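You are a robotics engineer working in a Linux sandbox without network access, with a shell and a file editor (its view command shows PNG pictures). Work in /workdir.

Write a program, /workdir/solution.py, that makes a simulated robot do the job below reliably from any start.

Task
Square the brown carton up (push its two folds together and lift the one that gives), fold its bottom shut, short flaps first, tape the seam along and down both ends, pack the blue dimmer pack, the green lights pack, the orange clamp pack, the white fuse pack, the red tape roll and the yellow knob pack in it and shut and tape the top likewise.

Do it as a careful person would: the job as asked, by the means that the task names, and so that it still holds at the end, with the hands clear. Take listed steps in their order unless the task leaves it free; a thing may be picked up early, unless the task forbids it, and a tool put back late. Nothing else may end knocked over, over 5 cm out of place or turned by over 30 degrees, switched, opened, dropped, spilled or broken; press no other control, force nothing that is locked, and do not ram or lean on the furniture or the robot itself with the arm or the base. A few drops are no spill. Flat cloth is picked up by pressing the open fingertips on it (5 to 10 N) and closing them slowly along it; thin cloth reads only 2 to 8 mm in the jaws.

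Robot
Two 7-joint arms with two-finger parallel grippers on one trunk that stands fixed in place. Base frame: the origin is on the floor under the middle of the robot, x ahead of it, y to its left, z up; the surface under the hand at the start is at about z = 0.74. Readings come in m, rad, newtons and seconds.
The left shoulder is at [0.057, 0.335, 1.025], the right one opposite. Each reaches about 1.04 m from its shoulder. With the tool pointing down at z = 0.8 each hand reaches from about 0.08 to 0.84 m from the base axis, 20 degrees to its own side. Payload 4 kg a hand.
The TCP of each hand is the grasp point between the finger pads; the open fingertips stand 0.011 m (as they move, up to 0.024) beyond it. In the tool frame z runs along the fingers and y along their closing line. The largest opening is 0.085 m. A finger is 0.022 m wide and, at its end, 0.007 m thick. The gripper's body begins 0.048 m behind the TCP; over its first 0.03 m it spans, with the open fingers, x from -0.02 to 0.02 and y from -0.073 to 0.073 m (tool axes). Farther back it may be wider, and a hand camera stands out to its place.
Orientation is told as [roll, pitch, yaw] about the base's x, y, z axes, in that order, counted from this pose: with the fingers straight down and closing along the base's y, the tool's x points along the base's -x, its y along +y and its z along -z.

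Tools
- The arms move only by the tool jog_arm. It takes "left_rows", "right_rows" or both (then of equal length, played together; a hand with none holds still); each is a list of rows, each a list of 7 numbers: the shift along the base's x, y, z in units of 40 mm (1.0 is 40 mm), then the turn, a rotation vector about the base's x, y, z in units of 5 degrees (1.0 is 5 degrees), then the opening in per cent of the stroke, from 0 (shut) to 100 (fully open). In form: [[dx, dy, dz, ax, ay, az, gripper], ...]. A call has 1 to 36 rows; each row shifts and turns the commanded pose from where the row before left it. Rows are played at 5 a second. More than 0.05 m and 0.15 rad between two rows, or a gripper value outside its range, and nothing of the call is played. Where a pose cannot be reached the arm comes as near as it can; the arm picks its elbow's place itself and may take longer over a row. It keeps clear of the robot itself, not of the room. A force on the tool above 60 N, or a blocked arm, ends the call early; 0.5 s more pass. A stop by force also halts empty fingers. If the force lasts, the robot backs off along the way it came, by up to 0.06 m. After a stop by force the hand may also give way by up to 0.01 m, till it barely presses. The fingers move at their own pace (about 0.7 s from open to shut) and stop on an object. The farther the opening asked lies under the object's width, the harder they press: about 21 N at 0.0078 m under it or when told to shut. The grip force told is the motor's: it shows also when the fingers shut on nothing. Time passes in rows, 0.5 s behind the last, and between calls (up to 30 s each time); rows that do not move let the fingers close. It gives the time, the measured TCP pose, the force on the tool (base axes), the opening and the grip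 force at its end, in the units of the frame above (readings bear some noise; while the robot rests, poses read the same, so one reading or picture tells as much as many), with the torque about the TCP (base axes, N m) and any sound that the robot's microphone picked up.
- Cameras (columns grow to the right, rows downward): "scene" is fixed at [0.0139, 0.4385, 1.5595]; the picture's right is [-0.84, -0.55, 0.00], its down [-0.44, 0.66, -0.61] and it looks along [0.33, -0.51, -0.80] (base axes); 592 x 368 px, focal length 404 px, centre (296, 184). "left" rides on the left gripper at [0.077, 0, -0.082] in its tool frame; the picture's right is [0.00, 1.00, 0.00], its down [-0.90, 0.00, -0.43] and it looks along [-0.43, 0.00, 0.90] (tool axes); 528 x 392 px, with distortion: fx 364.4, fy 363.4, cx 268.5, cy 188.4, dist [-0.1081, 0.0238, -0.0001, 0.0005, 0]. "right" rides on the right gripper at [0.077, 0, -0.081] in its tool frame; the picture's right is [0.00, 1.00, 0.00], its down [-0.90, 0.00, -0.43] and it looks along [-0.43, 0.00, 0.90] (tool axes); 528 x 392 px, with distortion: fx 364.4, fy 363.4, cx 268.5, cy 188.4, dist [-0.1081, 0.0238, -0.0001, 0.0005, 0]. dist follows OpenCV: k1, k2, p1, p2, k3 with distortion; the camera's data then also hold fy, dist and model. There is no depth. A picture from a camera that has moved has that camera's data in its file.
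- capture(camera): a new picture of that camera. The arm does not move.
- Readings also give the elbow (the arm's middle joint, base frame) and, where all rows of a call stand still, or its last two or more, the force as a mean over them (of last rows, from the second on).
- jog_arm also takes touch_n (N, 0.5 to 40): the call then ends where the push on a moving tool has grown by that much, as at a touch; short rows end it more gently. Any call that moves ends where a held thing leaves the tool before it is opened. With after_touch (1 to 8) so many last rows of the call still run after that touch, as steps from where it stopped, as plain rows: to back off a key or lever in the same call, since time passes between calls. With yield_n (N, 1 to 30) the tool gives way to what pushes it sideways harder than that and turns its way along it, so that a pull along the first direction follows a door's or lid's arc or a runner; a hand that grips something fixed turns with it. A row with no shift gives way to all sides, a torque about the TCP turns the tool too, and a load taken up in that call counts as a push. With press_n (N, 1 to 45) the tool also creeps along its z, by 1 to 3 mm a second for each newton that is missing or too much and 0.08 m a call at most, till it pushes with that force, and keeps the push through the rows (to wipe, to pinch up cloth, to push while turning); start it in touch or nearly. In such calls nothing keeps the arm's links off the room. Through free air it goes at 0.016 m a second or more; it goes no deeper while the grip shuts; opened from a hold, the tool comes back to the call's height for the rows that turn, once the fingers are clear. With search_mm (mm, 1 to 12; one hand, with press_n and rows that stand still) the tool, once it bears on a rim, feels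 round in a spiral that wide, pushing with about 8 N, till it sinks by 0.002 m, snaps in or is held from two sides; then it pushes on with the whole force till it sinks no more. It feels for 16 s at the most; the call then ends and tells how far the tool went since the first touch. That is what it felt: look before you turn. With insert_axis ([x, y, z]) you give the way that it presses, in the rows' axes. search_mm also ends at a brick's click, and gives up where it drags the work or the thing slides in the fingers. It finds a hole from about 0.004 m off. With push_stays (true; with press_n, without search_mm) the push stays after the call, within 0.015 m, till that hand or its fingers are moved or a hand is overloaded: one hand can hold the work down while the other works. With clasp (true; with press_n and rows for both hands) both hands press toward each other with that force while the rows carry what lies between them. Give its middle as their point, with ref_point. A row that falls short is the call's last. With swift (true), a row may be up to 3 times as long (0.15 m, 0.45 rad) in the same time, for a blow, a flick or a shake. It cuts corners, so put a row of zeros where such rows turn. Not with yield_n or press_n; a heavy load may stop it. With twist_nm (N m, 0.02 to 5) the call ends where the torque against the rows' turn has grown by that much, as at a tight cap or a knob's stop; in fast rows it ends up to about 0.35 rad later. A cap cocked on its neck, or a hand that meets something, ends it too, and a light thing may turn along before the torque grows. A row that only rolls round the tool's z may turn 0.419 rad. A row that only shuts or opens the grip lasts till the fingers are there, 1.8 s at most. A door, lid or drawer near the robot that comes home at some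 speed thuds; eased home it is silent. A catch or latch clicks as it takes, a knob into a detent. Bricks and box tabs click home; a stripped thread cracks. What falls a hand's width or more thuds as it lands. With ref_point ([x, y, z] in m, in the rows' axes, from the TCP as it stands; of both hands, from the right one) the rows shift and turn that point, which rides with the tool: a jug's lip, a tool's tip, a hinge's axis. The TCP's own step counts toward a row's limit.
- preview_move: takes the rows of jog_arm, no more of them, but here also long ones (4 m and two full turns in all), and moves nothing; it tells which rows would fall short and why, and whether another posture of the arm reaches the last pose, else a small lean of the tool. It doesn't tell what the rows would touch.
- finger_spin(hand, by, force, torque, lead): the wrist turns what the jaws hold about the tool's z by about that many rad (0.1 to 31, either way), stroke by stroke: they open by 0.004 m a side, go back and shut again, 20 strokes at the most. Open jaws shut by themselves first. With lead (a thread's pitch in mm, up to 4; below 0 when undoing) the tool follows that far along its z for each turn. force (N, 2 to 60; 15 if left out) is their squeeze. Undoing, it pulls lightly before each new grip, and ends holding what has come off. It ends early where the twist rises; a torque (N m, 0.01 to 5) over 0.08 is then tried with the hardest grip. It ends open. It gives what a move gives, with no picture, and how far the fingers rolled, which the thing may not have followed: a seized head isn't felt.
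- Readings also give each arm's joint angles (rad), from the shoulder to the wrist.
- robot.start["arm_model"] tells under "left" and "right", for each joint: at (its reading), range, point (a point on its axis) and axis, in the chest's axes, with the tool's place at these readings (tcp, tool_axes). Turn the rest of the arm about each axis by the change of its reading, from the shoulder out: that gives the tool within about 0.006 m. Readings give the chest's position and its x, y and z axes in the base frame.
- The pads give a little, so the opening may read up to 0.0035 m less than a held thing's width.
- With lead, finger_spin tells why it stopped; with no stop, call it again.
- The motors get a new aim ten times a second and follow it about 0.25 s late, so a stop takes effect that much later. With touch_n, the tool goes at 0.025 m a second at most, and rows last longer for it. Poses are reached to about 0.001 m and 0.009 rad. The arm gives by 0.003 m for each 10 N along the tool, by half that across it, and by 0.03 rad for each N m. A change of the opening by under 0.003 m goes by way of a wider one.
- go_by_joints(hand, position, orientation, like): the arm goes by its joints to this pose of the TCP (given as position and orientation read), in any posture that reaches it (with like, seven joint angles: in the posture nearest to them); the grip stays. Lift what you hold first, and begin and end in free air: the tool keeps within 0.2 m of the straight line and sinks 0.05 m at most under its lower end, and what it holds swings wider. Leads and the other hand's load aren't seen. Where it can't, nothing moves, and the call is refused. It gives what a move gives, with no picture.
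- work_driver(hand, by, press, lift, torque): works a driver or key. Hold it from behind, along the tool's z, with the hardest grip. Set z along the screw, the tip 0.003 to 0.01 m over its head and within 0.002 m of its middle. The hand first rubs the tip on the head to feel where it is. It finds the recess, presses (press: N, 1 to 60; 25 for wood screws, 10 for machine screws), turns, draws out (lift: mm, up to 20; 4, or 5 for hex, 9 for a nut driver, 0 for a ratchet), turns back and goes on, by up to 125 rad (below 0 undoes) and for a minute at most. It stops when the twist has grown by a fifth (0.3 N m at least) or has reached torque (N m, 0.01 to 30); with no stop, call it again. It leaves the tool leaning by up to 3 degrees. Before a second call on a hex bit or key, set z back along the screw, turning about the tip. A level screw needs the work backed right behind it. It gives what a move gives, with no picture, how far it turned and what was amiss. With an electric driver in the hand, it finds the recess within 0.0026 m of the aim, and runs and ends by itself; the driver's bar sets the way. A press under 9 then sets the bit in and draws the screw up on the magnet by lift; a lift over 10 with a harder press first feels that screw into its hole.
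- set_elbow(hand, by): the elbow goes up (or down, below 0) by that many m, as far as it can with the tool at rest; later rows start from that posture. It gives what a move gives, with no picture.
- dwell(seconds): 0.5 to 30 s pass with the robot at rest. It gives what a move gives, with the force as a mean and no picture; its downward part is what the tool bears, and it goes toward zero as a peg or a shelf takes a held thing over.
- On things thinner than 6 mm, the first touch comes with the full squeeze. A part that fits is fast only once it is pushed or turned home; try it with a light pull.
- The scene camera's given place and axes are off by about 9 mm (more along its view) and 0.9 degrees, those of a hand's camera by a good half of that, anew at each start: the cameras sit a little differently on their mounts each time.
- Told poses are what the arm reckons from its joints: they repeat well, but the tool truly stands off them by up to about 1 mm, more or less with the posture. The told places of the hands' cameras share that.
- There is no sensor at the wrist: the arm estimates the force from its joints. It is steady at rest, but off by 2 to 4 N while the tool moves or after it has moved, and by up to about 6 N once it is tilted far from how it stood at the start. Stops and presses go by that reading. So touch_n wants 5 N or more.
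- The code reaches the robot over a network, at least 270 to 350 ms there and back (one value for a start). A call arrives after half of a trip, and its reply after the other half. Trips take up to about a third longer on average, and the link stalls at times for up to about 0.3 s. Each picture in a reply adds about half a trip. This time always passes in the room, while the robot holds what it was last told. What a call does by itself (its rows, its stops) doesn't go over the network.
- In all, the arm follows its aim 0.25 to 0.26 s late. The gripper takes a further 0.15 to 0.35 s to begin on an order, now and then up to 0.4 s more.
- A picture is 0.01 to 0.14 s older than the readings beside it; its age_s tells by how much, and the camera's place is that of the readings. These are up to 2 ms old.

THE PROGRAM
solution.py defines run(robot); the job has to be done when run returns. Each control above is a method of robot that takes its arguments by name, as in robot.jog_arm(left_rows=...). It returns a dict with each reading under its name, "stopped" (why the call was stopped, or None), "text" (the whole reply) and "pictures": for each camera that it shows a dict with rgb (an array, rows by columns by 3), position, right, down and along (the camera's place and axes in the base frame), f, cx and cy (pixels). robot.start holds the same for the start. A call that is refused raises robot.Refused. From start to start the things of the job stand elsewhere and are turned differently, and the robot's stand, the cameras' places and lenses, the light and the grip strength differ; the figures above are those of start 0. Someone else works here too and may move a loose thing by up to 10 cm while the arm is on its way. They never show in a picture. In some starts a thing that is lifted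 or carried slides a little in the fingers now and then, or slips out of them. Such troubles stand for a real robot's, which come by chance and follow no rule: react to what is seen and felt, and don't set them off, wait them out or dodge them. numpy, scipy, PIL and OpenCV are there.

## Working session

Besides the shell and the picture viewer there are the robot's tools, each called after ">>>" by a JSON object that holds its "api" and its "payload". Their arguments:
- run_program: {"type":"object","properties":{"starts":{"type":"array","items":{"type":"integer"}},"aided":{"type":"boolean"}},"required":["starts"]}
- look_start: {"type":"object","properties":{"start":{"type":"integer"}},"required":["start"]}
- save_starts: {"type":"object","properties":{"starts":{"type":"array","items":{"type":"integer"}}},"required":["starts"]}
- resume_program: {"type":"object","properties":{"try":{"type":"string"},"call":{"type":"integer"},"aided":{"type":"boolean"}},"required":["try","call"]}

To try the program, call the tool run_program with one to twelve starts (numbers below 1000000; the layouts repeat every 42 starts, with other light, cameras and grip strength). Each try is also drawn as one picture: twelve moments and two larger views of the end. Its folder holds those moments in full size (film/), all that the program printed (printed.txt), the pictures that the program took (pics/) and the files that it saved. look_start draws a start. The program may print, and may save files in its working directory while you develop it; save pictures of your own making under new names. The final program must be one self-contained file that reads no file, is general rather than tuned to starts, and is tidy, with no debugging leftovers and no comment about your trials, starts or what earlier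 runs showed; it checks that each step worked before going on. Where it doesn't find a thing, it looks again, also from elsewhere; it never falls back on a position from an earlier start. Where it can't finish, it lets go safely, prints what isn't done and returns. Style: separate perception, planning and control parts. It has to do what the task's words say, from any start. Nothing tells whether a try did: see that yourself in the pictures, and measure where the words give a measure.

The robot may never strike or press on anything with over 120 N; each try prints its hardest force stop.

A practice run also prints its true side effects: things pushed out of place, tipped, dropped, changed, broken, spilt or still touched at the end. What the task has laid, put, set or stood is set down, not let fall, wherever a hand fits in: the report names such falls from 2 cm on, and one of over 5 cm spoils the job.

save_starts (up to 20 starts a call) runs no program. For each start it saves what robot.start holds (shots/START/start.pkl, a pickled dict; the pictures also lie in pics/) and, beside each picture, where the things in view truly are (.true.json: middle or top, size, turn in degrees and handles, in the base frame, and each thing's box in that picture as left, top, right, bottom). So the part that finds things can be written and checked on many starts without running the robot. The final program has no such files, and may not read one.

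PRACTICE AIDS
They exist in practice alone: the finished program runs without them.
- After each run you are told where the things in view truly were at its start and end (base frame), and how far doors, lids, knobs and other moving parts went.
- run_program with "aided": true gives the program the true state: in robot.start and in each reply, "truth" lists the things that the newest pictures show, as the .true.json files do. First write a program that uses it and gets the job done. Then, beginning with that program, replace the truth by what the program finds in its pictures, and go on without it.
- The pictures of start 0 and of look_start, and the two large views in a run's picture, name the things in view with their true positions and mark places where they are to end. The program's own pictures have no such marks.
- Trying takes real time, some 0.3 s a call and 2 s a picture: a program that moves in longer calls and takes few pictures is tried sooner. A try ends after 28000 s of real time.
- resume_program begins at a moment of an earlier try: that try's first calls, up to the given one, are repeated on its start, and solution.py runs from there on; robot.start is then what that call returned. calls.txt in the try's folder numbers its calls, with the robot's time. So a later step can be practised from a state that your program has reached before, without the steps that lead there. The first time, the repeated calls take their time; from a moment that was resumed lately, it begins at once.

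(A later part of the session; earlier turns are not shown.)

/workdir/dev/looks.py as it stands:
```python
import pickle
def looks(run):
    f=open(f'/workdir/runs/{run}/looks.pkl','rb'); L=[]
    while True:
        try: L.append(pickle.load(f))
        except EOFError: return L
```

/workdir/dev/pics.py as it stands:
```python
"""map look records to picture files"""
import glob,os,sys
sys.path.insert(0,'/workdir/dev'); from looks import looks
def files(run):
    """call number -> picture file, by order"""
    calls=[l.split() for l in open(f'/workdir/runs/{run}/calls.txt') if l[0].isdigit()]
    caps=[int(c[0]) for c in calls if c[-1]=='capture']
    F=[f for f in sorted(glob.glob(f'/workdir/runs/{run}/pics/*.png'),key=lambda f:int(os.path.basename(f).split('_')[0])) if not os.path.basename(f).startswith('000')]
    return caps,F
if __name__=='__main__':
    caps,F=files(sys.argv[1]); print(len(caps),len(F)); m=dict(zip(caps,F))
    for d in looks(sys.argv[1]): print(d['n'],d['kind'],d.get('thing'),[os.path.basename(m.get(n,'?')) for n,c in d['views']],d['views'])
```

```bash
cd /workdir; cat src/b_planning.py
```

```text
# ---------------------------------------------------------------- planning

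# Balls that cover the hand (x, y, z in the tool frame, radius): wrist, cameras, links, fingertips.
HAND_BALLS = np.array([
    (0, 0, -0.25, 0.046), (0, 0, -0.18, 0.046), (0, 0, -0.11, 0.046), (-0.035, 0, -0.09, 0.025),
    (0.05, 0.02, -0.17, 0.03), (0.05, -0.02, -0.17, 0.03), (0.075, 0, -0.09, 0.027),
    (0, 0.042, -0.055, 0.026), (0, -0.042, -0.055, 0.026), (0, 0.03, 0, 0.016), (0, -0.03, 0, 0.016)])
UPPER_ARM = ((0.1, 0.06), (0.25, 0.06), (0.42, 0.056), (0.6, 0.052), (0.8, 0.056), (1.0, 0.062))   # share, radius
FOREARM = ((0.25, 0.052), (0.5, 0.048), (0.75, 0.048), (1.0, 0.052))
ARM = slice(0, len(UPPER_ARM) + len(FOREARM) + 1)       # links and wrist among an arm's balls
HAND = slice(ARM.stop, None)
TIPS = slice(ARM.stop + len(HAND_BALLS) - 3, ARM.stop + len(HAND_BALLS) - 1)
NO_LOAD = np.zeros((0, 4))
BARRED = 100.0                                          # cost of a plan that can't be carried out

GOOD = 1.0                                              # cost below which no better plan is sought
DETOUR = vec(1, 1, 0.5, 1, 0.5, 1, 0.5)                 # how far each joint may stray on a detour
SWINGS = ((0, 0, 0), (0.1, 0, 0), (0.1, 0.1, 0), (0.05, 0.04, 8), (0.16, 0, 30), (0.16, 0.04, 30))    # lift, sink, detours tried
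LOST = 0.04                                             # miss (m, rad) at which an arm has lost its path

# How a hand gets to a way's start: through the poses `lead`, then by its joints through `postures`.
Plan = namedtuple('Plan', 'cost way lead postures lead_balls work_balls')


class Way:
    """One way to do a move with one hand: named stages of poses, from free air on.

    `then` holds the ways that follow it, each after the elbow has been set anew; `goal` is where it leaves its thing.
    """

    def __init__(self, cost=0.0, then=(), goal=None, **stages):
        self.cost, self.then, self.goal = cost, then, goal
        self.stages = {name: np.reshape(poses, (-1, 4, 4)) for name, poses in stages.items()}
        self.path = np.concatenate(list(self.stages.values()))

    def __getitem__(self, stage):
        return self.stages[stage]

    def at(self, pose):
        """This way, laid out in a thing's own frame, for that thing at `pose`."""
        return Way(self.cost, [way.at(pose) for way in self.then], **{n: pose @ s for n, s in self.stages.items()})


def placed(ways, pose):
    return {hand: [way.at(pose) for way in ways[hand]] for hand in ways}


def shortfall(value, wanted, least, scale):
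    """Cost of a margin that is smaller than wanted."""
    return np.maximum(0, wanted - value) / scale + BARRED * (value < least)


def awkward(q):
    """Cost of ending in a posture from which other moves are hard to reach: shoulder wound up, wrist bent backward."""
    return 2 * np.maximum(0, np.abs(q[:, 0]) - 1.5) + 2.5 * (q[:, 5] < 0)


def wrists(path):
    return path[:, :3, 3] - 0.3095 * path[:, :3, 2]


def arm_balls(shoulder, elbow, wrist, p, R, load):
    """Balls (x, y, z, radius) that cover an arm, its hand at the places p with the axes R, and its load."""
    links = [a + (b - a) * share for a, b, link in ((shoulder, elbow, UPPER_ARM), (elbow, wrist, FOREARM))
             for share, _ in link]
    hand = np.vstack([HAND_BALLS, load])
    centres = np.concatenate([np.stack(links, 1), p[:, None] + hand[:, :3] @ R.transpose(0, 2, 1)], 1)
    radii = np.concatenate([[r for _, r in UPPER_ARM + FOREARM], hand[:, 3]])
    return np.concatenate([centres, np.broadcast_to(radii[:, None], (len(p), len(radii), 1))], 2)


class Chain:
    """Kinematics of one arm, for many joint vectors at once."""

    def __init__(self, model, chest):
        self.home = np.array(model['at'])
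        self.limits = np.array(model['range'])
        self.points = np.array(model['point']) + chest
        self.axes = np.array([unit(np.array(a)) for a in model['axis']])
        u, _, vt = np.linalg.svd(np.array(model['tool_axes']).T)
        self.tool = frame(np.array(model['tcp']) + chest, u @ vt)
        self.skew = np.array([np.cross(np.eye(3), a) for a in self.axes])
        self.shoulder = self.points[1]
        self.upper, self.fore = norm(self.points[3] - self.points[1]), norm(self.points[5] - self.points[3])

    def forward(self, q):
        """Tool places, tool axes, joint places and joint axes."""
        d = (q - self.home)[..., None, None]
        turns = np.eye(3) + np.sin(d) * self.skew + (1 - np.cos(d)) * (self.skew @ self.skew)
        R, t = np.broadcast_to(np.eye(3), (len(q), 3, 3)), np.zeros((len(q), 3))
        joints, axes = np.empty((2, len(q), 7, 3))
        for i in range(7):
            joints[:, i], axes[:, i] = R @ self.points[i] + t, R @ self.axes[i]
            R = R @ turns[:, i]
            t = joints[:, i] - R @ self.points[i]
        return R @ place(self.tool) + t, R @ self.tool[:3, :3], joints, axes

    def step(self, q, goal, damping=1e-5):
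        """One least-squares step toward the goal, and the miss before it."""
        p, R, joints, axes = self.forward(q)
        J = np.concatenate([np.cross(axes, p[:, None] - joints), axes], 2)
        miss = np.hstack([place(goal) - p, Rotation.from_matrix(goal[:3, :3] @ R.transpose(0, 2, 1)).as_rotvec()])
        dq = (J @ np.linalg.solve(J.transpose(0, 2, 1) @ J + damping * np.eye(6), miss[..., None]))[..., 0]
        return q + dq / np.maximum(1, 2 * np.abs(dq).max(1, keepdims=True)), np.abs(miss).max(1)

    def margin(self, q):
        return np.minimum(q - self.limits[:, 0], self.limits[:, 1] - q).min(-1)

    def reaches(self, path):
        """A quick test: does the wrist stay within the arm's span?"""
        span = norm(wrists(np.asarray(path)) - self.shoulder, axis=1)
        return span.min() > 0.252 and span.max() < 0.728

    def elbows(self, path, swivels):
        """Where the elbow is along the path, turned from its highest place by each of the swivels."""
        line = wrists(path) - self.shoulder
        span = norm(line, axis=1, keepdims=True)
        line = line / span
        up = EZ - line * line[:, 2:]
        up /= norm(up, axis=1, keepdims=True)
        foot = (self.upper ** 2 - self.fore ** 2 + span ** 2) / (2 * span)
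        out = cos(swivels)[:, None, None] * up + sin(swivels)[:, None, None] * np.cross(line, up)
        return self.shoulder + line * foot + out * np.sqrt(self.upper ** 2 - foot ** 2)

    def elbow_choices(self, q, pose):
        """For each posture, those that come of raising or lowering the elbow with the tool at rest; and by how much."""
        way = np.repeat((1, -1), len(q))[:, None]
        postures = [np.vstack([q, q])]
        for _ in range(12):
            p, _, joints, axes = self.forward(postures[-1])
            free = np.linalg.svd(np.concatenate([np.cross(axes, p[:, None] - joints), axes], 2))[0][:, :, -1]
            rise = (np.cross(axes[:, :3], joints[:, 3:4] - joints[:, :3])[..., 2] * free[:, :3]).sum(1, keepdims=True)
            moved = self.step(postures[-1] + 0.16 * way * np.sign(rise) * free, pose)[0]
            postures.append(np.where((self.margin(moved)[:, None] > 0.08) & (np.abs(rise) > 0.012), moved, postures[-1]))
        postures = np.concatenate(np.split(np.stack(postures, 1)[:, ::2], 2), 1)
        heights = self.forward(postures.reshape(-1, 7))[2][:, 3, 2].reshape(len(q), -1)
        return postures, heights - heights[:, :1]

    def postures(self, goal, tries=120):
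        q = np.random.default_rng(0).uniform(*self.limits.T, (tries, 7))
        for i in range(20):
            q, miss = self.step(q, goal, 1e-3 if i < 15 else 1e-5)
        q = wrap(q, 2 * np.pi)
        return q[(miss < 1e-3) & (self.margin(q) > 0.06)]

    def track(self, q, path):
        """Joint angles along the path from each start q, as the arm's own control finds them."""
        course, worst = [], np.zeros(len(q))
        for goal in path:
            q, _ = self.step(q, goal)
            q, miss = self.step(q, goal)
            course.append(q)
            worst = np.maximum(worst, miss)
        return np.stack(course, 1), worst

    def balls(self, q, load=NO_LOAD):
        """Balls (x, y, z, radius) that cover the arm and its load; q may have any leading shape."""
        p, R, joints, _ = self.forward(q.reshape(-1, 7))
        balls = arm_balls(joints[:, 1], joints[:, 3], joints[:, 5], p, R, load)
        return balls.reshape(*q.shape[:-1], -1, 4)


def ball_gap(a, b):
    """Smallest gap between two sets of balls (last but one axis)."""
    d = norm(a[..., :, None, :3] - b[..., None, :, :3], axis=-1) - a[..., :, None, 3] - b[..., None, :, 3]
    return d.min((-1, -2))


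def apart(a, b):
    """Cost of two arms coming so near to each other."""
    return shortfall(np.min(ball_gap(a, b)), 0.045, 0.008, 0.025)


class Room:
    """What the arms must keep clear of: the robot's stand, the table, the wall, the unseen air above, named blocks."""

    def __init__(self):
        self.front_x, self.wall_y = 0.2, -0.68
        self.blocks = {}

    def put(self, name, pose, size):
        self.blocks[name] = inverse(pose), np.asarray(size) / 2

    def drop(self, name):
        self.blocks.pop(name, None)

    def gap(self, balls, but=()):
        p = balls[..., :3]
        x, y, z = np.moveaxis(p, -1, 0)
        gaps = [y - self.wall_y, np.hypot(x + 0.05, y) - 0.04, np.maximum(0.6 - x, 1.45 - z),
                np.hypot(np.hypot(x - 0.06, np.abs(y) - 0.33), np.maximum(z - 0.96, 0)) - 0.05]
        if 'table' not in but:
            gaps.append(z - TABLE_Z)
        for name, (into, half) in self.blocks.items():
            if name not in but:
                out = np.abs(apply(into, p)) - half
                gaps.append(norm(np.maximum(out, 0), axis=-1) + np.minimum(out.max(-1), 0))
        return np.minimum.reduce(gaps) - balls[..., 3]


class Planner:
    """Chooses among ways to do a move, and finds the postures and approaches for it."""

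    def __init__(self, start, room):
        self.room = room
        self.chains = {h: Chain(start['arm_model'][h], np.array(start['chest position'])) for h in HANDS}

    def margins(self, balls, joint_margin, touches):
        """What has to stay large along a course: (margin, wanted, least, scale of its cost)."""
        hand = (0.035, 0.008, 0.02) if touches is None else (0.015, -0.004, 0.015)
        return [(self.room.gap(balls[:, :, 2:ARM.stop]).min(2), 0.06, 0.015, 0.03),
                (self.room.gap(balls[:, :, HAND], touches or ()).min(2), *hand),
                (ball_gap(balls[:, :, :len(UPPER_ARM)], balls[:, :, HAND]), 0.05, 0.015, 0.02),
                (joint_margin, 0.25, 0.05, 0.12)]

    def rate(self, hand, course, load, touches=None):
        """Cost of each joint course, and its balls.

        `touches` names what the hand works on. Without it the course leads through the air,
        and it is enough that no margin gets smaller than it is at the course's ends.
        """
        chain = self.chains[hand]
        balls = chain.balls(course, load)
        margins = self.margins(balls, chain.margin(course), touches)
        if touches is None:
            ends = [np.minimum(m[:, 0], np.maximum(m[:, -1], 0)) for m, *_ in margins]
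            margins = [(m, np.minimum(wanted, end), np.minimum(least, end - 0.15 * scale), scale)
                       for end, (m, wanted, least, scale) in zip(ends, margins)]
        cost = sum(shortfall(m.min(1), *limits) for m, *limits in margins)
        if course.shape[1] > 1:
            cost += shortfall(-np.abs(np.diff(course, axis=1)).max((1, 2)), -0.3, -0.9, 0.15)
        return cost, balls

    def rate_work(self, hand, q, way, path, load, touches):
        """Cost of doing a way, whose fine path is given, from each posture q; and the balls along that path."""
        chain = self.chains[hand]
        course, miss = chain.track(q, path)
        cost, balls = self.rate(hand, course, load, touches)
        cost += way.cost + BARRED * (miss > LOST) + awkward(course[:, -1])
        if way.then:
            cost[np.argsort(cost)[10:]] = BARRED
            hopeful = cost < BARRED
            q = course[hopeful, -1]
            for sequel in way.then if hopeful.any() else ():
                more, _, q = self.rate_sequel(hand, q, sequel, load, touches)
                cost[hopeful] += more
        return cost, balls

    def rate_sequel(self, hand, q, way, load, touches):
        """For each posture: the cost of a way after the best change of the elbow's height, that change, the last posture."""
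        chain = self.chains[hand]
        postures, rises = chain.elbow_choices(q, way.path[0])
        course, miss = chain.track(postures.reshape(-1, 7), refine(way.path)[0])
        cost = (self.rate(hand, course, load, touches)[0] + BARRED * (miss > LOST)).reshape(rises.shape) + np.abs(rises)
        best = np.arange(len(q)), cost.argmin(1)
        return cost[best], rises[best], course[:, -1].reshape(postures.shape)[best]

    def ease(self, hand, way, load, touches):
        """A quick guess at a way's cost, for an arm that has the best of a few elbow places at each pose."""
        chain, path = self.chains[hand], np.concatenate([part.path for part in (way, *way.then)])
        if not chain.reaches(path):
            return BARRED
        swivels = np.arange(-40, 61, 20) * -SIDE[hand]
        elbow, poses = chain.elbows(path, swivels).reshape(-1, 3), np.tile(path, (len(swivels), 1, 1))
        wrist = wrists(poses)
        balls = arm_balls(chain.shoulder, elbow, wrist, poses[:, :3, 3], poses[:, :3, :3], load)
        bend = np.arccos(np.clip(((wrist - elbow) * poses[:, :3, 2]).sum(1) / chain.fore, -1, 1))
        spare = np.minimum(chain.limits[5, 1] - bend, 8 * (0.735 - norm(wrist - chain.shoulder, axis=1)))
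        cost = sum(shortfall(m, *limits) for m, *limits in self.margins(balls[:, None], spare[:, None], touches))
        return way.cost + (cost.reshape(len(swivels), -1) + np.abs(swivels)[:, None] / 400).min(0).max()

    def ease_of(self, ways, touches, load=NO_LOAD):
        """The same for a move: each hand takes its easiest way."""
        return sum(min(self.ease(hand, way, load, touches) for way in ways[hand]) for hand in ways)

    def rate_pair(self, ways, touches, loads):
        """Cost of a two-handed move from the best postures, however these are reached."""
        fine, options = iter(refine(*(way.path for h in HANDS for way in ways[h]))), []
        for h in HANDS:
            starts = [(self.chains[h].postures(path[0]), way, path) for way, path in zip(ways[h], fine) if self.chains[h].reaches(path)]
            rated = [self.rate_work(h, *start, loads[h], touches) for start in starts if len(start[0])]
            if not rated:
                return BARRED
            options.append([np.concatenate([part[i][np.argsort(part[0])[:4]] for part in rated]) for i in (0, 1)])
        (left, left_balls), (right, right_balls) = options
        return min(a + b + apart(A, B) for a, A in zip(left, left_balls) for b, B in zip(right, right_balls))

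    def squeeze(self, poses, touches):
        """Cost of how near a hand comes to things at these poses."""
        balls = np.concatenate([np.column_stack([apply(pose, HAND_BALLS[:, :3]), HAND_BALLS[:, 3]]) for pose in poses])
        return shortfall(self.room.gap(balls, touches).min(), 0.02, -0.006, 0.012)

    def leads(self, hand, start, goal):
        """Ways through the air from one pose to another: straight, over, or back toward the arm's own side."""
        twist = np.degrees(turn_between(start, goal)[2])
        home = vec(0.36, 0.22 * SIDE[hand], 1.12)
        for extra in (0, -360 * np.sign(twist)) if abs(twist) > 80 else (0,):
            for lift, pull in ((0, 0), (0.09, 0), (0.05, 0.45), (0.1, 0.8)):
                vias = [blend(start, goal, share) for share in (0.25, 0.5, 0.75)]
                yield [frame(place(M) + EZ * lift + (home - place(M)) * pull, rz(extra * (i + 1) / 4) @ M[:3, :3])
                       for i, M in enumerate(vias)] + [goal] if extra or lift else [goal]

    def direct_plans(self, hand, q0, start, way, path, load, touches):
        """Plans that go through the air to the start of a fine path in the posture the arm has."""
        chain, found = self.chains[hand], []
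        for lead in self.leads(hand, start, path[0]):
            fine, = refine([start] + lead)
            if chain.reaches(fine[1:]):
                course, miss = chain.track(q0[None], fine)
                lead_cost, lead_balls = self.rate(hand, course, load)
                if miss[0] > LOST or lead_cost[0] > BARRED:
                    continue
                work_cost, work_balls = self.rate_work(hand, course[:, -1], way, path, load, touches)
                cost = lead_cost[0] + work_cost[0] + 0.012 * len(fine)
                found.append(Plan(cost, way, lead, [], lead_balls[0], work_balls[0]))
                if cost < GOOD:
                    break
        return found

    def swung_plans(self, hand, q0, start, way, path, load, touches, other=None):
        """Plans that swing the arm by its joints into another posture for the path, if need be round the `other` arm."""
        chain, found = self.chains[hand], []
        postures = chain.postures(path[0])
        if not len(postures):
            return found
        work_cost, work_balls = self.rate_work(hand, postures, way, path, load, touches)
        work_cost += 0.3 + 0.25 * np.abs(postures - q0).max(1)
        keep = np.array([i for i in np.argsort(work_cost)[:12] if work_cost[i] < BARRED], int)
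        for lift, sink, detours in SWINGS if len(keep) else ():
            up, down = refine([start, raised(start, lift)])[0], refine([path[0], raised(path[0], sink)])[0]
            (before, miss_up), (after, miss_down) = chain.track(q0[None], up), chain.track(postures[keep], down)
            i, after, miss_down = (np.repeat(a, max(detours, 1), 0) for a in (keep, after, miss_down))
            first, last = np.repeat(before[:, -1:], len(i), 0), after[:, -1:]
            via = (first + last) / 2 + np.random.default_rng(0).normal(0, 0.45 * bool(detours), first.shape) * DETOUR
            if detours:     # some come in from their own side
                via[::2] = last[::2] + 0.3 * (via - (first + last) / 2)[::2] - 0.7 * np.eye(7)[0]
            swings = [a + (b - a) * np.linspace(0, 1, 12)[:, None] for a, b in ((first, via), (via, last))]
            course = np.concatenate([np.repeat(before, len(i), 0), *swings, after[:, ::-1]], 1)
            cost, balls = self.rate(hand, course, load)
            cost += work_cost[i] + BARRED * (np.maximum(miss_up, miss_down) > LOST) + lift + sink + 0.5 * bool(detours)
            for j in np.flatnonzero(cost < BARRED) if other is not None else ():
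                cost[j] += apart(balls[j], other)
            found += [Plan(cost[j], way, up[-1:] if lift else [], [via[j, 0], last[j, 0]] if detours else [last[j, 0]],
                           balls[j], work_balls[i[j]]) for j in np.argsort(cost)[:6]]
            if cost.min() < (BARRED if detours else work_cost.min() + 0.4):
                break
        return found

    def choose(self, arms, ways, touches):
        """The best of the ways for one hand or both: (cost, [(hand, plan), ...] in the order to approach)."""
        ways = {h: [way for way in ways[h] if self.chains[h].reaches(way.path)] for h in ways}
        if not all(ways.values()):
            return BARRED, None
        fine = iter(refine(*(way.path for h in ways for way in ways[h])))
        ways = {h: [(way, next(fine)) for way in ways[h]] for h in ways}
        now = {h: self.chains[h].balls(arms.joints(h), arms.load[h]) for h in HANDS}
        plans, best = {h: [] for h in ways}, (BARRED, None)

        for effort in ('direct', 'swung', 'swung round'):
            others = {h: plans[h][0].work_balls[0] if plans.get(h) else now[h] for h in HANDS}
            for h in ways:
                search = {'direct': self.direct_plans, 'swung': self.swung_plans,
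                          'swung round': functools.partial(self.swung_plans, other=others[OTHER[h]])}[effort]
                found = [plan for way, path in ways[h]
                         for plan in cheapest(search(h, arms.joints(h), arms.aim[h], way, path, arms.load[h], touches), 6)]
                plans[h] = cheapest(plans[h], 14) + cheapest(found, 14)
            best = best_order(plans, now, best)
            if best[0] < (GOOD * len(ways) if effort == 'direct' else BARRED):
                break
        return best


def cheapest(plans, count):
    return sorted((plan for plan in plans if plan.cost < BARRED), key=lambda plan: plan.cost)[:count]


def best_order(plans, now, best):
    """The plans, one for each hand, and their order, that keep the arms apart and cost least, if less than `best`."""
    for chosen in itertools.product(*plans.values()):
        cost = sum(plan.cost for plan in chosen)
        for order in itertools.permutations(zip(plans, chosen)) if cost < best[0] else ():
            (first, a), (_, b) = order[0], order[-1]
            clash = apart(a.lead_balls, now[OTHER[first]])
            if len(order) == 2:
                clash += apart(b.lead_balls, a.work_balls[0]) + apart(a.work_balls, b.work_balls)
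            else:
                clash += apart(a.work_balls, now[OTHER[first]])
            if cost + clash < best[0]:
                best = (cost + clash, order)
    return best
```

```bash
cd /workdir; cat dev/stub.py src/z_debug.py; cat tmp/q2.py tmp/sub.py; ls runs | tail -30
```

```text
# ---- truth-based stand-in for the perception
def shear_of(T):
    W = [t for n, t in T.items() if n in ('brown carton left wall', 'brown carton right wall', 'brown carton back wall')]
    if not W: return 2
    t = max(W, key=lambda t: t['at']); return 180 - t['now'] if 'back' in t['name'] else t['now']
def true_pose(thing, near, T=None):
    T = T or TRUTH
    if thing.name == 'carton':
        parts = {n[13:]: t for n, t in T.items() if n.startswith('brown carton') and n.endswith('flap')}
        if not parts: c = T['brown carton']; return frame((*c['centre'][:2], TABLE_Z), rz(c['yaw'] + 90))
        newest = max(t['at'] for t in parts.values()); parts = {n: t for n, t in parts.items() if t['at'] >= newest - (2 if thing is not FLAT or near is not None else 99)}
        lw = shear_of(T); P, Y = [], []
        for n, t in parts.items():
            wall, end = n.split()[:2]; a, p = vec(*t['axis']), vec(*t['pivot']); e = 1 if end == 'top' else -1
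            if thing in (FLAT, LYING):
                if p[2] > 0.76 and thing is FLAT: return None
                if thing is LYING and wall in ('left', 'right'): continue
                y = a * e * (1 if wall in ('back', 'left') else -1); yaw = atan2(y[1], y[0]) - 90
                ly = {'front': 0, 'back': -0.14 * cos(lw), 'left': 0.0305, 'right': -0.17}[wall]
                P.append(p - rz(yaw) @ vec(e * (RIM - CARD * (wall in ('left', 'right'))), ly, 0)); Y.append(yaw)
            else:
                if abs(a[2]) > 0.1: return None
                inward = np.cross(a, EZ * np.sign(p[2] - TABLE_Z + thing.low[2])); long = wall in ('front', 'back')
                along = a * 0; s = cos(lw) * 0.07
                P.append(p + unit(inward) * (0.0718 * sin(lw) if long else 0.1018))
                if long: Y.append(yaw_of(near) + wrap(atan2(a[1], a[0]) - yaw_of(near), 180))
        if not Y: return None
        p, yaw = np.mean(P, 0), np.mean(Y)
        if thing is FLAT: return frame((*p[:2], TABLE_Z), rz(yaw))
        if thing is LYING: return frame((*p[:2], TABLE_Z), rz(yaw)) @ frame((0, -0.07 * cos(lw), WIDTH / 2 + CARD), rz(90) @ rx(-90)) if lw > 60 else None
        pv = {n.split()[0]: vec(*t['pivot']) for n, t in parts.items()}
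        for a, b in (('left', 'right'), ('front', 'back')):
            if a in pv and b in pv: p = (pv[a] + pv[b]) / 2
        return frame((*p[:2], TABLE_Z - thing.low[2]), rz(yaw))
    if thing is GUN:
        g = T['blue tape gun']; return frame(g['centre'], rz(g['yaw'])) @ frame((0.1415, -0.0505, 0))
    if thing is LEAFLET: L = T['carton leaflet']; return frame((*L['centre'][:2], TABLE_Z), rz(L['yaw'] + 90)) @ frame((-0.097, 0, 0))
    t = T[thing.name]
    if thing is GOODS_BOARD: return frame((*t['centre'][:2], TABLE_Z), rz(t['yaw'] + 90))
    return frame(t['centre'], rz(t['yaw']))
def truth_name(thing): return {'carton': 'brown carton', 'tape gun': 'blue tape gun', 'leaflet': 'carton leaflet'}.get(thing.name, thing.name)
def state_name(thing): return [k for k, v in globals().items() if v is thing and k.isupper()][0] if thing not in GOODS else thing.name
class Eyes: pass
def error(thing, pose, T):
    per = 90 if thing.name.startswith('yellow') else 360 if thing in (FLAT, GUN) else 180
    R = pose[:3, :3] @ T[:3, :3].T
    return np.r_[(place(pose) - place(T)) * 1000, 0 if 'red' in thing.name else wrap(atan2(R[1, 0], R[0, 0]), per)].round(1)
def log_look(kind, views, **k):
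    with open('looks.pkl', 'ab') as f: pickle.dump(dict(kind=kind, views=[v.tag for v in views], reads=[v.read for v in views], n=SPY.n, truth=dict(TRUTH), fresh=True, read=views[-1].read, **k), f)
def truth_for(thing, near, views):
    name = truth_name(thing)
    at = max([t['at'] for n, t in TRUTH.items() if n.startswith(name) and (n.endswith('flap') or name != 'brown carton')], default=-1)
    return true_pose(thing, near) if at >= views[0].tag[0] else None
_locate, _moved_by, _mount_error, _front, _end = locate, moved_by, mount_error, table_front, table_end
LAST_FIT = []
_likely = likely
def likely(thing, fit): LAST_FIT[:] = [fit]; return _likely(thing, fit)
def locate(thing, views, near, reach, turn):
    if SPY.mock:
        if thing.name in SPY.known: return Fit(near, usual_shape(thing), 1, 1, 1)
        SPY.known.add(thing.name)
        return Fit(true_pose(thing, None) if truth_name(thing) in TRUTH else near, usual_shape(thing), 1, 1, 1)
    t = time.time(); out = _locate(thing, views, near, reach, turn); fit = LAST_FIT[0]; T = truth_for(thing, fit.pose, views)
    log_look('find', views, thing=state_name(thing), near=near, reach=reach, turn=turn, fit=tuple(fit))
    say('find' if out else 'NOT FOUND', state_name(thing)[:13], views[-1].tag[1][0], place(fit.pose)[:2].round(3), '%.0f' % yaw_of(fit.pose), 'off %.0f' % (1000 * distance_of(thing, fit.pose, near)),
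        'e%.2f c%.2f s%.2f' % fit[2:], *([fit.shape.round().astype(int)] if len(fit.shape) else []), *(() if T is None else ('err', error(thing, fit.pose, T))),
        flaps() if thing.name == 'carton' and TRUTH and os.environ.get('FLAPS') else '')
    return out
def moved_by(thing, views, pose, shape):
    if SPY.mock: return 0
    out = _moved_by(thing, views, pose, shape); fit = LAST_FIT[0]; T = truth_for(thing, pose, views)
    log_look('is_at', views, thing=state_name(thing), near=pose, shape=shape, fit=tuple(fit))
    if out > (0.009 if isinstance(thing, Carton) else 0.004) or T is not None and norm(error(thing, pose, T)) > 7: say('moved', state_name(thing)[:13], '%.0f' % (1000 * out), 'e%.2f c%.2f s%.2f' % fit[2:], *(() if T is None else ('true', error(thing, pose, T))))
    return out
_lies_at = lies_at
def lies_at(good, view, pose):
    if SPY.mock: return True
    log_look('packed', [view], thing=good.name, near=pose @ inverse(good.slot)); t = TRUTH.get(good.name); out = _lies_at(good, view, pose)
    say('packed' if out else 'NOT PACKED', good.name, *((((apply(inverse(pose), t['centre']) * 1000).round(0), '%.0f' % wrap(t['yaw'] - yaw_of(pose), 180), t['tilt'])) if t else ()))
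    return out
def mount_error(views):
    if SPY.mock: return np.eye(4)
    log_look('calibrate', views); M = _mount_error(views); say('mount', len(views), (place(M) * 1000).round(1), np.degrees(turn_between(np.eye(4), M)).round(2)); return M
def bench_shift():
    c = (TRUTH['carton leaflet']['centre'][:2] - vec(0.66, -0.195)) if 'carton leaflet' in TRUTH else vec(*TRUTH['goods board']['centre'][:2]) - (0.39, 0.14)
    return np.round(c / 0.05) * 0.05
def table_front(views): return 0.198 + bench_shift()[0] if SPY.mock else _front(views)
def table_end(views, front):
    if SPY.mock: return -0.744 + bench_shift()[1]
    log_look('bench', views); out = _end(views, front); say('table', round(front, 3), out and round(out, 3)); return out
_seam, _leg = seam_taped, leg_length
def seam_taped(view, box):
    if SPY.mock: return 1
    log_look('tape', [view], near=box); out = _seam(view, box); say('SEAM %.2f' % out); return out
def leg_length(view, box, end):
    if SPY.mock: return 0.05
    log_look('leg', [view], near=box, end=end); out = _leg(view, box, end); say('LEG %d %.3f' % (end, out)); return out
_run_tape = Job.run_tape
def _spy_tape(self, hold, gun):
    def true_grip():
        if SPY.mock or not TRUTH: return
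        SPY.capture(camera='right'); G = self.arms.pose('right') @ inverse(GUN_GRIP); g = TRUTH['blue tape gun']; c = apply(inverse(G), g['centre']); h = apply(inverse(G), g['handles'][0])
        a = atan2(h[2] - c[2], c[0] - h[0]); m = (c + h) / 2; T = inverse(frame([m[0], 0, m[2]], ry(a)) @ frame([0.1885, 0, 0])) @ GUN_GRIP
        say('GRIP %s %.1f' % (((place(T) - place(GUN_GRIP)) * 1000).round(), np.degrees(turn_between(GUN_GRIP, T)[1])), SPY.n - g['at'])
    true_grip(); _run_tape(self, hold, gun); true_grip()
Job.run_tape = _spy_tape
_squeeze = Arms.squeeze; _flip = itertools.cycle((0, 10))
Arms.squeeze = lambda self, axis: next(_flip) if SPY.mock else _squeeze(self, axis)
_view = Job.view
class Blank: told = np.eye(4); hide_hull = id
def _spy_view(self, camera):
    view = (SPY.capture(camera=camera), Blank())[1] if SPY.mock else _view(self, camera)
    view.tag, view.read = (SPY.n, camera), {a: b for a, b in SPY.last.items() if a not in ('pictures', 'truth', 'text')}
    return view
Job.view = _spy_view

# ---------------------------------------------------------------- debugging (not in the final program)
import sys, traceback, pickle, time, os
np.set_printoptions(precision=4, suppress=True, linewidth=170)
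TRUTH = {}; T0 = time.time()
class Spy:
    def __init__(s, robot):
        s.r = robot; s.n = 0; s.known = set(); s.mock = type(robot).__name__ == 'Mock'; s.start = dict(robot.start); s.Refused = robot.Refused; s.last = s.start
        if 'arm_model' not in s.start:
            s.start['arm_model'] = pickle.load(open('/workdir/shots/19/start.pkl', 'rb'))['arm_model']
        s.note(robot.start)
    def note(s, r):
        for t in r.get('truth') or []: TRUTH[t['name']] = dict(t, at=s.n)
    def __getattr__(s, name):
        def f(**k):
            try: r = getattr(s.r, name)(**k)
            except s.Refused as e:
                s.n += 1; say('REFUSED', name, e, {a: np.round(b, 2) for a, b in k.items() if a in ('like', 'position')}, np.round(s.last[k.get('hand', 'left') + '_joint angles'], 2)); raise
            s.n += 1; s.note(r)
            if 'left_position' in r:
                s.last = r
                if not s.mock:
                    with open('log.txt', 'a') as fh: fh.write(repr((s.n, name, k, {a: b for a, b in r.items() if a not in ('text', 'pictures', 'truth')})) + '\n')
                extra = [l for l in r['text'].split('\n') if not l.startswith(('t:', 'left_', 'right_', 'chest', 'left joints', 'right joints', 'hardest', 'stops so', 'heard: rip', 'right hand out of reach, approached as far as the arm can: row 1'))]
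                if (extra or r['stopped']) and not (len(extra) == 1 and 'left the tool' in extra[0] and k.get('left_rows', [[0]])[0][-1] in (0, 100)): print(f'  [{s.n}] TEXT', [e[:150] for e in extra] or r['stopped'])
            return r
        return f
SPY = None
def say(*a): print(f"[{SPY.n} {SPY.last['t']:.0f}s]", *a)
def flaps(): return ' '.join(f"{''.join(w[0] for w in n.split()[2:])}={x['now']:.0f}" for n, x in sorted(TRUTH.items()) if n.startswith('brown') and 'now' in x and abs(x['now']) > 2.5 and n.split()[2:] not in (['back', 'wall'], ['right', 'wall']))
def report(arms, tag=''):
    if SPY.mock: return
    def state(h):
        e = (place(arms.pose(h)) - place(arms.aim[h])) * 1000
        return f"{h[0].upper()} F{arms.force(h).round(0)} e{e.round(0)} w{arms.width(h)*1000:.1f}"
    say(tag, state('left'), state('right'))
def save(i, job):
    if SPY.mock: return
    arms = job.arms; arms.play()
    pickle.dump(dict(n=SPY.n, step=i, aim=arms.aim, opening=arms.opening, load=arms.load, room=job.room.__dict__, truth=TRUTH, poses=job.poses, carton=state_name(job.carton), 
                     mounts=job.mounts, shape=job.shape, holding=arms.holding), open(f'ck_{i}.pkl', 'wb'))
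def load(job):
    d = pickle.load(open(open('/workdir/resume.txt').read().strip(), 'rb')); arms = job.arms
    SPY.n = d['n']; arms.aim, arms.opening, arms.load = d['aim'], d['opening'], d['load']
    job.room.__dict__.update(d['room']); job.poses = d['poses']; job.carton = globals()[d['carton']]; job.mounts, job.shape, arms.holding = d['mounts'], d['shape'], d['holding']
    for k, v in d['truth'].items(): TRUTH.setdefault(k, v)
    return d['step']
def main(robot):
    job = Job(robot); first = load(job) if robot.start['t'] > 1 else 0
    last = int(open('/workdir/last.txt').read()) if os.path.exists('/workdir/last.txt') else 99
    for i, (name, step) in list(enumerate(job.steps()))[first:last + 1]:
        save(i, job); say('STEP', i, name, 'call', SPY.n, 'cpu %.0f real %.0f' % (time.process_time(), time.time() - T0)); job.do(name, step)
    say('DONE')
def run(robot):
    global SPY
    out = sys.stdout
    if type(robot).__name__ != 'Mock': sys.stdout = open('out.txt', 'w', buffering=1)
    SPY = Spy(robot)
    try: main(SPY)
    except Exception: say('FAILED', traceback.format_exc()[-700:] if not isinstance(sys.exc_info()[1], Trouble) else (sys.exc_info()[1], [f.name for f in traceback.extract_tb(sys.exc_info()[2])][2:]))
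    sys.stdout = out
_check = Arms.check_hold
Arms.check_hold = lambda self: None if SPY.mock else _check(self)
def why(pl, hand, path, load, touches):
    ch = pl.chains[hand]; path, = refine(path)
    span = norm([apply(M, (0, 0, -0.3095)) - ch.shoulder for M in path], axis=1)
    s = f'{hand} span {span.min():.2f}-{span.max():.2f}'
    q = ch.postures(path[0])
    if not len(q): return s + ' no posture'
    c, miss = ch.track(q, path); cost, b = pl.rate(hand, c, load, touches); cost += BARRED * (miss > LOST); i = cost.argmin(); b = b[i]
    hg = pl.room.gap(b[:, HAND], touches); mg = np.minimum(c[i] - ch.limits[:, 0], ch.limits[:, 1] - c[i])
    return s + ' cost %.1f arm %.3f hand %.3f@%s own %.3f margin %.2f@%s jump %.2f miss %.3f n %d/%d' % (cost[i], pl.room.gap(b[:, 2:ARM.stop]).min(), hg.min(), tuple(map(int, np.unravel_index(hg.argmin(), hg.shape))), ball_gap(b[:, :len(UPPER_ARM)], b[:, HAND]).min(), mg.min(), tuple(map(int, np.unravel_index(mg.argmin(), mg.shape))), np.abs(np.diff(c[i], axis=0)).max() if len(path) > 1 else 0, miss[i], (cost < 100).sum(), len(path))
_choose = Planner.choose
def _spy_choose(self, arms, ways, touches):
    t = time.time(); best = _choose(self, arms, ways, touches)
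    caller = [f.name for f in traceback.extract_stack() if f.name not in ('approach', '_spy_choose', 'reach_for', '<lambda>')][-2:]
    if best[0] > float(os.environ.get('SHOW', 2.5)) * len(ways) and not (best[1] is None and caller[-1] in ('take', 'check_tape', 'look_at')): say('  plan', *caller, '%.1fs' % (time.time() - t), 'cost %.1f' % best[0], [(h[0], '%.1f' % p.cost, [w is p.way for w in ways[h]].index(True), len(p.lead), len(p.postures)) for h, p in best[1] or ()])
    if best[1] is None and os.environ.get('WHY'):
        for h in ways:
            for i, w in enumerate(ways[h][:30]): print('     ', i, why(self, h, w.path, arms.load[h], touches))
    return best
Planner.choose = _spy_choose
_rate = Planner.rate
def _spy_rate(self, hand, course, load, touches=None):
    cost, b = _rate(self, hand, course, load, touches)
    if os.environ.get('LEAD') and touches is None:
        ch = self.chains[hand]; i = cost.argmin(); hg = self.room.gap(b[i][:, HAND]); ag = self.room.gap(b[i][:, 2:ARM.stop]); own = ball_gap(b[i][:, :len(UPPER_ARM)], b[i][:, HAND])
        print('      lead', hand, len(course), 'cost %.1f arm %.3f@%s hand %.3f@%s own %.3f@%d margin %.2f jump %.2f' % (cost[i], ag.min(), np.unravel_index(ag.argmin(), ag.shape)[0], hg.min(), tuple(map(int, np.unravel_index(hg.argmin(), hg.shape))), own.min(), own.argmin(), ch.margin(course[i]).min(), np.abs(np.diff(course[i], axis=0)).max()))
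    return cost, b
Planner.rate = _spy_rate
_easiest = Job.easiest
def _spy_easiest(self, thing, spots, costs, count=1):
    t = time.time(); best = _easiest(self, thing, spots, costs, count); p = best[0]
    say('  spot', traceback.extract_stack()[-2].name, '%.1fs' % (time.time() - t), place(p)[:2].round(3), '%.0f' % yaw_of(p), '%.1f' % self.clearance(thing, p), np.round(list(costs(p)), 1))
    return best
Job.easiest = _spy_easiest
exec(open('/workdir/dev/pv.py').read())
G={g.name:g for g in GOODS}
def slot(g,box): return box@frame((g.along,0,FLOOR+g.base+g.size[2]/2))
for run in sys.argv[1:]:
  L=load(run); P=[d for d in L if d['kind']=='packed']
  for i,d in enumerate(P):
    v=views(d)[0]; s=''
    for g in GOODS[i:]:
        f=Fitter(g,[v]); near=slot(g,d['near']); fit=f.finish(f.best_pose(near,(),(0.03,0.03),20),())
        s+=' | %s e%.2f c%.2f s%.2f'%(g.name[:2],*fit[2:])
    print(run[-2:],s)
  for d in L:
    if d['kind']=='grip' and d['thing'] in G:
        v=views(d)[0]; g=G[d['thing']]; box=[p for p in P if p['n']>d['n']][0]['near']
        v.hide_hull(apply(d['tool']@inverse(d['grip']),g.corners*1.15))
        shape=[x for x in L if x['kind']=='find' and x['n']<d['n'] and x['thing']=='OPEN'][-1]['fit'][1]
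        out=[]
        for near in (box, box@frame((0.03,0.04,0),rz(6))):
            fitter = Fitter(OPEN, [v.halved()]); fit = fitter.finish(fitter.best_pose(near, shape, (0.11, 0.11), 15, favour=0.03), shape, reshaping=False)
            out.append('%.0f e%.2f c%.2f s%.2f'%(1000*distance_of(OPEN,fit.pose,near),*fit[2:]))
        print('   carton',g.name[:5],out)
def sub(f,a,b,n=1):
    f={'A':'src/a_geometry.py','P':'src/b_planning.py','M':'src/c_moves.py','C':'src/d_control.py','E':'src/e_perception.py','S':'src/f_steps.py','Z':'src/z_debug.py','T':'dev/stub.py'}.get(f,f); f='/workdir/'+f
    s=open(f).read(); assert a in s,(f,a); open(f,'w').write(s.replace(a,b) if n==0 else s.replace(a,b,n))
048_start26
048_start37
049_start19
049_start26
049_start37
050_start19
050_start26
051_start44
051_start45
051_start46
051_start47
051_start48
051_start49
051_start50
051_start51
052_start52
052_start53
052_start54
052_start55
052_start56
052_start57
053_start52
054_start54
054_start58
054_start59
054_start60
054_start62
054_start63
054_start64
054_start65
```

```bash
cd /workdir; cat dev/data.py; cat runs/054_start65/out.txt | cut -c1-170 | head -60; ls shots | wc -l; ls shots/19 shots/19/*
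```

```text
"""logged looks with their pictures"""
import sys,json,cv2,numpy as np
sys.path.insert(0,'/workdir/dev')
from looks import looks
from pics import files
def picture(f):
    d=json.load(open(f[:-4]+'.json')); d['rgb']=cv2.imread(f)[...,::-1].copy(); d['file']=f; return d
def load(run):
    caps,F=files(run); m=dict(zip(caps,F)); out=[]
    for d in looks(run):
        try: d['files']=[m[n] for n,c in d['views']]
        except KeyError: continue
        d['cams']=[c for n,c in d['views']]; d['run']=run; out.append(d)
    return out
[0 0s] STEP 0 find the things call 0 cpu 1 real 0
[8 14s] table 0.252 -0.738
[20 36s] mount 6 [ 2.2 -2.6 10.4] [ 0.22  0.14 -0.38]
[20 36s] mount 7 [-3.   0.5 -1.4] [-0.49  0.38 -0.16]
[20 36s] table 0.25 -0.742
[20 36s] find LEAFLET r [ 0.609 -0.201] 1 off 11 e0.40 c0.43 s0.57 err [ 2.  -0.   0.   0.6] 
[20 36s] find FLAT r [ 0.399 -0.151] 1 off 60 e0.40 c0.95 s0.99 err [ 0.  -0.5  0.  -0.2] 
[20 36s] find GUN r [ 0.574 -0.592] 6 off 92 e0.40 c0.49 s0.95 err [ 0.3 -1.3  0.  -0.6] 
[20 36s] NOT FOUND GOODS_BOARD l [0.429 0.139] 2 off 120 e0.54 c0.39 s1.00 err [-1.   0.6  0.  -0.5] 
[22 54s] find GOODS_BOARD l [0.429 0.139] 2 off 119 e0.57 c0.43 s0.83 err [-1.   0.8  0.  -0.3] 
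[24 57s] find GOODS_BOARD l [0.429 0.139] 2 off 0 e0.56 c0.42 s0.89 err [-1.   0.8  0.  -0.3] 
[24 57s] NOT FOUND blue dimmer p l [0.476 0.079] -84 off 129 e0.12 c0.63 s1.00 err [ -51.6 -113.7  -11.     2.4] 
[26 64s] find blue dimmer p l [0.479 0.185] 94 off 127 e0.26 c0.74 s1.00 err [-48.7  -8.3   0.   -0.5] 
[28 68s] NOT FOUND blue dimmer p l [0.479 0.186] 95 off 2 e0.20 c0.61 s1.00 err [-49.1  -7.5   0.    1. ] 
[30 72s] find blue dimmer p l [0.475 0.194] 89 off 13 e0.30 c0.55 s1.00 err [-52.7   0.7   0.   -4.7] 
[30 72s] NOT FOUND green lights  l [0.531 0.087] -90 off 174 e0.44 c0.17 s1.00 err [-0.4 -0.2  0.   0. ] 
[32 79s] NOT FOUND green lights  l [0.533 0.197] -86 off 177 e0.46 c0.06 s0.90 err [  2.  109.9 -11.    4. ] 
[34 83s] NOT FOUND green lights  l [0.533 0.197] -86 off 177 e0.42 c0.04 s1.00 err [  2.1 110.2 -11.    3.8] 
[36 87s] NOT FOUND green lights  l [0.475 0.19 ] 89 off 129 e0.28 c0.06 s1.00 err [-55.8 103.5 -11.   -1. ] 
[38 91s] NOT FOUND green lights  l [0.478 0.089] -92 off 131 e0.22 c0.16 s1.00 err [-52.7   2.    0.   -1.7] 
[40 95s] NOT FOUND green lights  l [0.531 0.086] 89 off 174 e0.41 c0.03 s1.00 err [ 0.  -0.8  0.  -0.7] 
Trying again to find the things: the green lights pack is not to be seen as it should be.
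[40 95s] TROUBLE ['survey', 'find_things', 'search', 'find']
[40 95s]  L F[-0.  1. -1.] e[0. 0. 0.] w85.3 R F[ 0. -0.  0.] e[ 0. -0.  0.] w85.3
[49 121s] table 0.25 -0.742
[61 143s] mount 6 [ 1.9 -1.9  9.3] [ 0.25  0.21 -0.46]
[61 143s] mount 7 [-3.1  0.4 -2.3] [-0.54  0.37 -0.05]
[61 143s] table 0.25 -0.742
[61 143s] find LEAFLET r [ 0.61  -0.201] 0 off 10 e0.42 c0.40 s0.55 err [ 3.  -0.1  0.   0.3] 
[61 143s] find FLAT r [ 0.399 -0.151] 1 off 60 e0.42 c0.92 s1.00 err [ 0.7 -0.9  0.  -0.5] 
[61 143s] find GUN r [ 0.573 -0.593] 7 off 93 e0.40 c0.48 s0.93 err [-0.3 -1.7  0.  -0.5] 
[61 143s] NOT FOUND GOODS_BOARD l [0.429 0.139] 2 off 119 e0.52 c0.38 s1.00 err [-1.4  0.6  0.  -0.3] 
[63 161s] find GOODS_BOARD l [0.429 0.139] 2 off 119 e0.55 c0.43 s0.83 err [-1.2  0.8  0.  -0.3] 
[65 164s] find GOODS_BOARD l [0.428 0.139] 2 off 1 e0.55 c0.42 s0.89 err [-1.6  0.8  0.  -0.1] 
[65 164s] NOT FOUND blue dimmer p l [0.475 0.08 ] -83 off 128 e0.13 c0.62 s1.00 err [ -52.6 -112.9  -11.     3.1] 
[67 170s] find blue dimmer p l [0.48  0.186] -85 off 123 e0.26 c0.72 s1.00 err [-48.3  -6.9   0.    0.7] 
[69 174s] NOT FOUND blue dimmer p l [0.48  0.186] -85 off 0 e0.18 c0.58 s1.00 err [-48.3  -6.9   0.    0.7] 
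[71 178s] find blue dimmer p l [0.475 0.195] -91 off 13 e0.30 c0.51 s1.00 err [-52.7   1.5   0.   -4.6] 
[71 178s] NOT FOUND green lights  l [0.531 0.087] -90 off 174 e0.42 c0.17 s1.00 err [-0.3 -0.   0.  -0.2] 
[73 184s] NOT FOUND green lights  l [0.521 0.099] -1 off 101 e0.27 c0.20 s1.00 err [-9.8 12.5  0.  89.3] 
[75 188s] NOT FOUND green lights  l [0.534 0.198] -87 off 179 e0.40 c0.04 s1.00 err [  2.7 110.8 -11.    3.4] 
[77 192s] NOT FOUND green lights  l [0.475 0.191] 89 off 130 e0.28 c0.06 s1.00 err [-56.  104.5 -11.   -1. ] 
[79 196s] NOT FOUND green lights  l [0.476 0.089] -86 off 126 e0.26 c0.11 s1.00 err [-55.4   2.    0.    3.7] 
[81 200s] NOT FOUND green lights  l [0.531 0.086] 90 off 175 e0.41 c0.02 s1.00 err [ 0.4 -0.8  0.   0. ] 
Trying again to find the things: the green lights pack is not to be seen as it should be.
[81 200s] TROUBLE ['survey', 'find_things', 'search', 'find']
[81 200s]  L F[ 0.  3. -1.] e[0. 0. 0.] w85.3 R F[ 0.  0. -1.] e[ 0. -0.  0.] w85.3
[90 227s] table 0.25 -0.744
[102 249s] mount 6 [ 2.  -1.8  8.5] [ 0.27  0.18 -0.39]
[102 249s] mount 7 [-3.9  0.5 -2.2] [-0.43  0.47 -0.08]
[102 249s] table 0.25 -0.742
[102 249s] NOT FOUND LEAFLET r [ 0.61  -0.203] 1 off 15 e0.41 c0.39 s0.56 err [ 3.  -2.4  0.   1.1] 
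[104 257s] NOT FOUND LEAFLET l [ 0.606 -0.199] 0 off 8 e0.48 c0.28 s0.93 
[106 260s] NOT FOUND LEAFLET l [ 0.605 -0.199] 0 off 9 e0.47 c0.25 s1.00 
[108 266s] find LEAFLET r [ 0.606 -0.202] 0 off 11 e0.45 c0.49 s1.00 
[108 266s] find FLAT r [ 0.399 -0.152] 1 off 61 e0.40 c0.91 s1.00 err [ 0.1 -1.5  0.  -0.2] 
[108 266s] find GUN r [ 0.573 -0.593] 6 off 92 e0.41 c0.48 s0.93 err [-0.2 -1.7  0.  -0.6] 
[108 266s] NOT FOUND GOODS_BOARD l [0.429 0.139] 2 off 120 e0.51 c0.37 s1.00 err [-1.   0.6  0.  -0.5] 
[110 278s] NOT FOUND GOODS_BOARD l [0.428 0.139] 2 off 119 e0.53 c0.38 s0.84 err [-1.6  0.8  0.  -0.3] 
[112 282s] find GOODS_BOARD l [0.428 0.138] 2 off 119 e0.53 c0.42 s0.84 err [-2.   0.3  0.  -0.3] 
44
shots/19/start.pkl

shots/19:
pics
start.pkl

shots/19/pics:
000_left.json
000_left.png
000_left.true.json
000_right.json
000_right.png
000_right.true.json
000_scene.json
000_scene.png
000_scene.true.json
```

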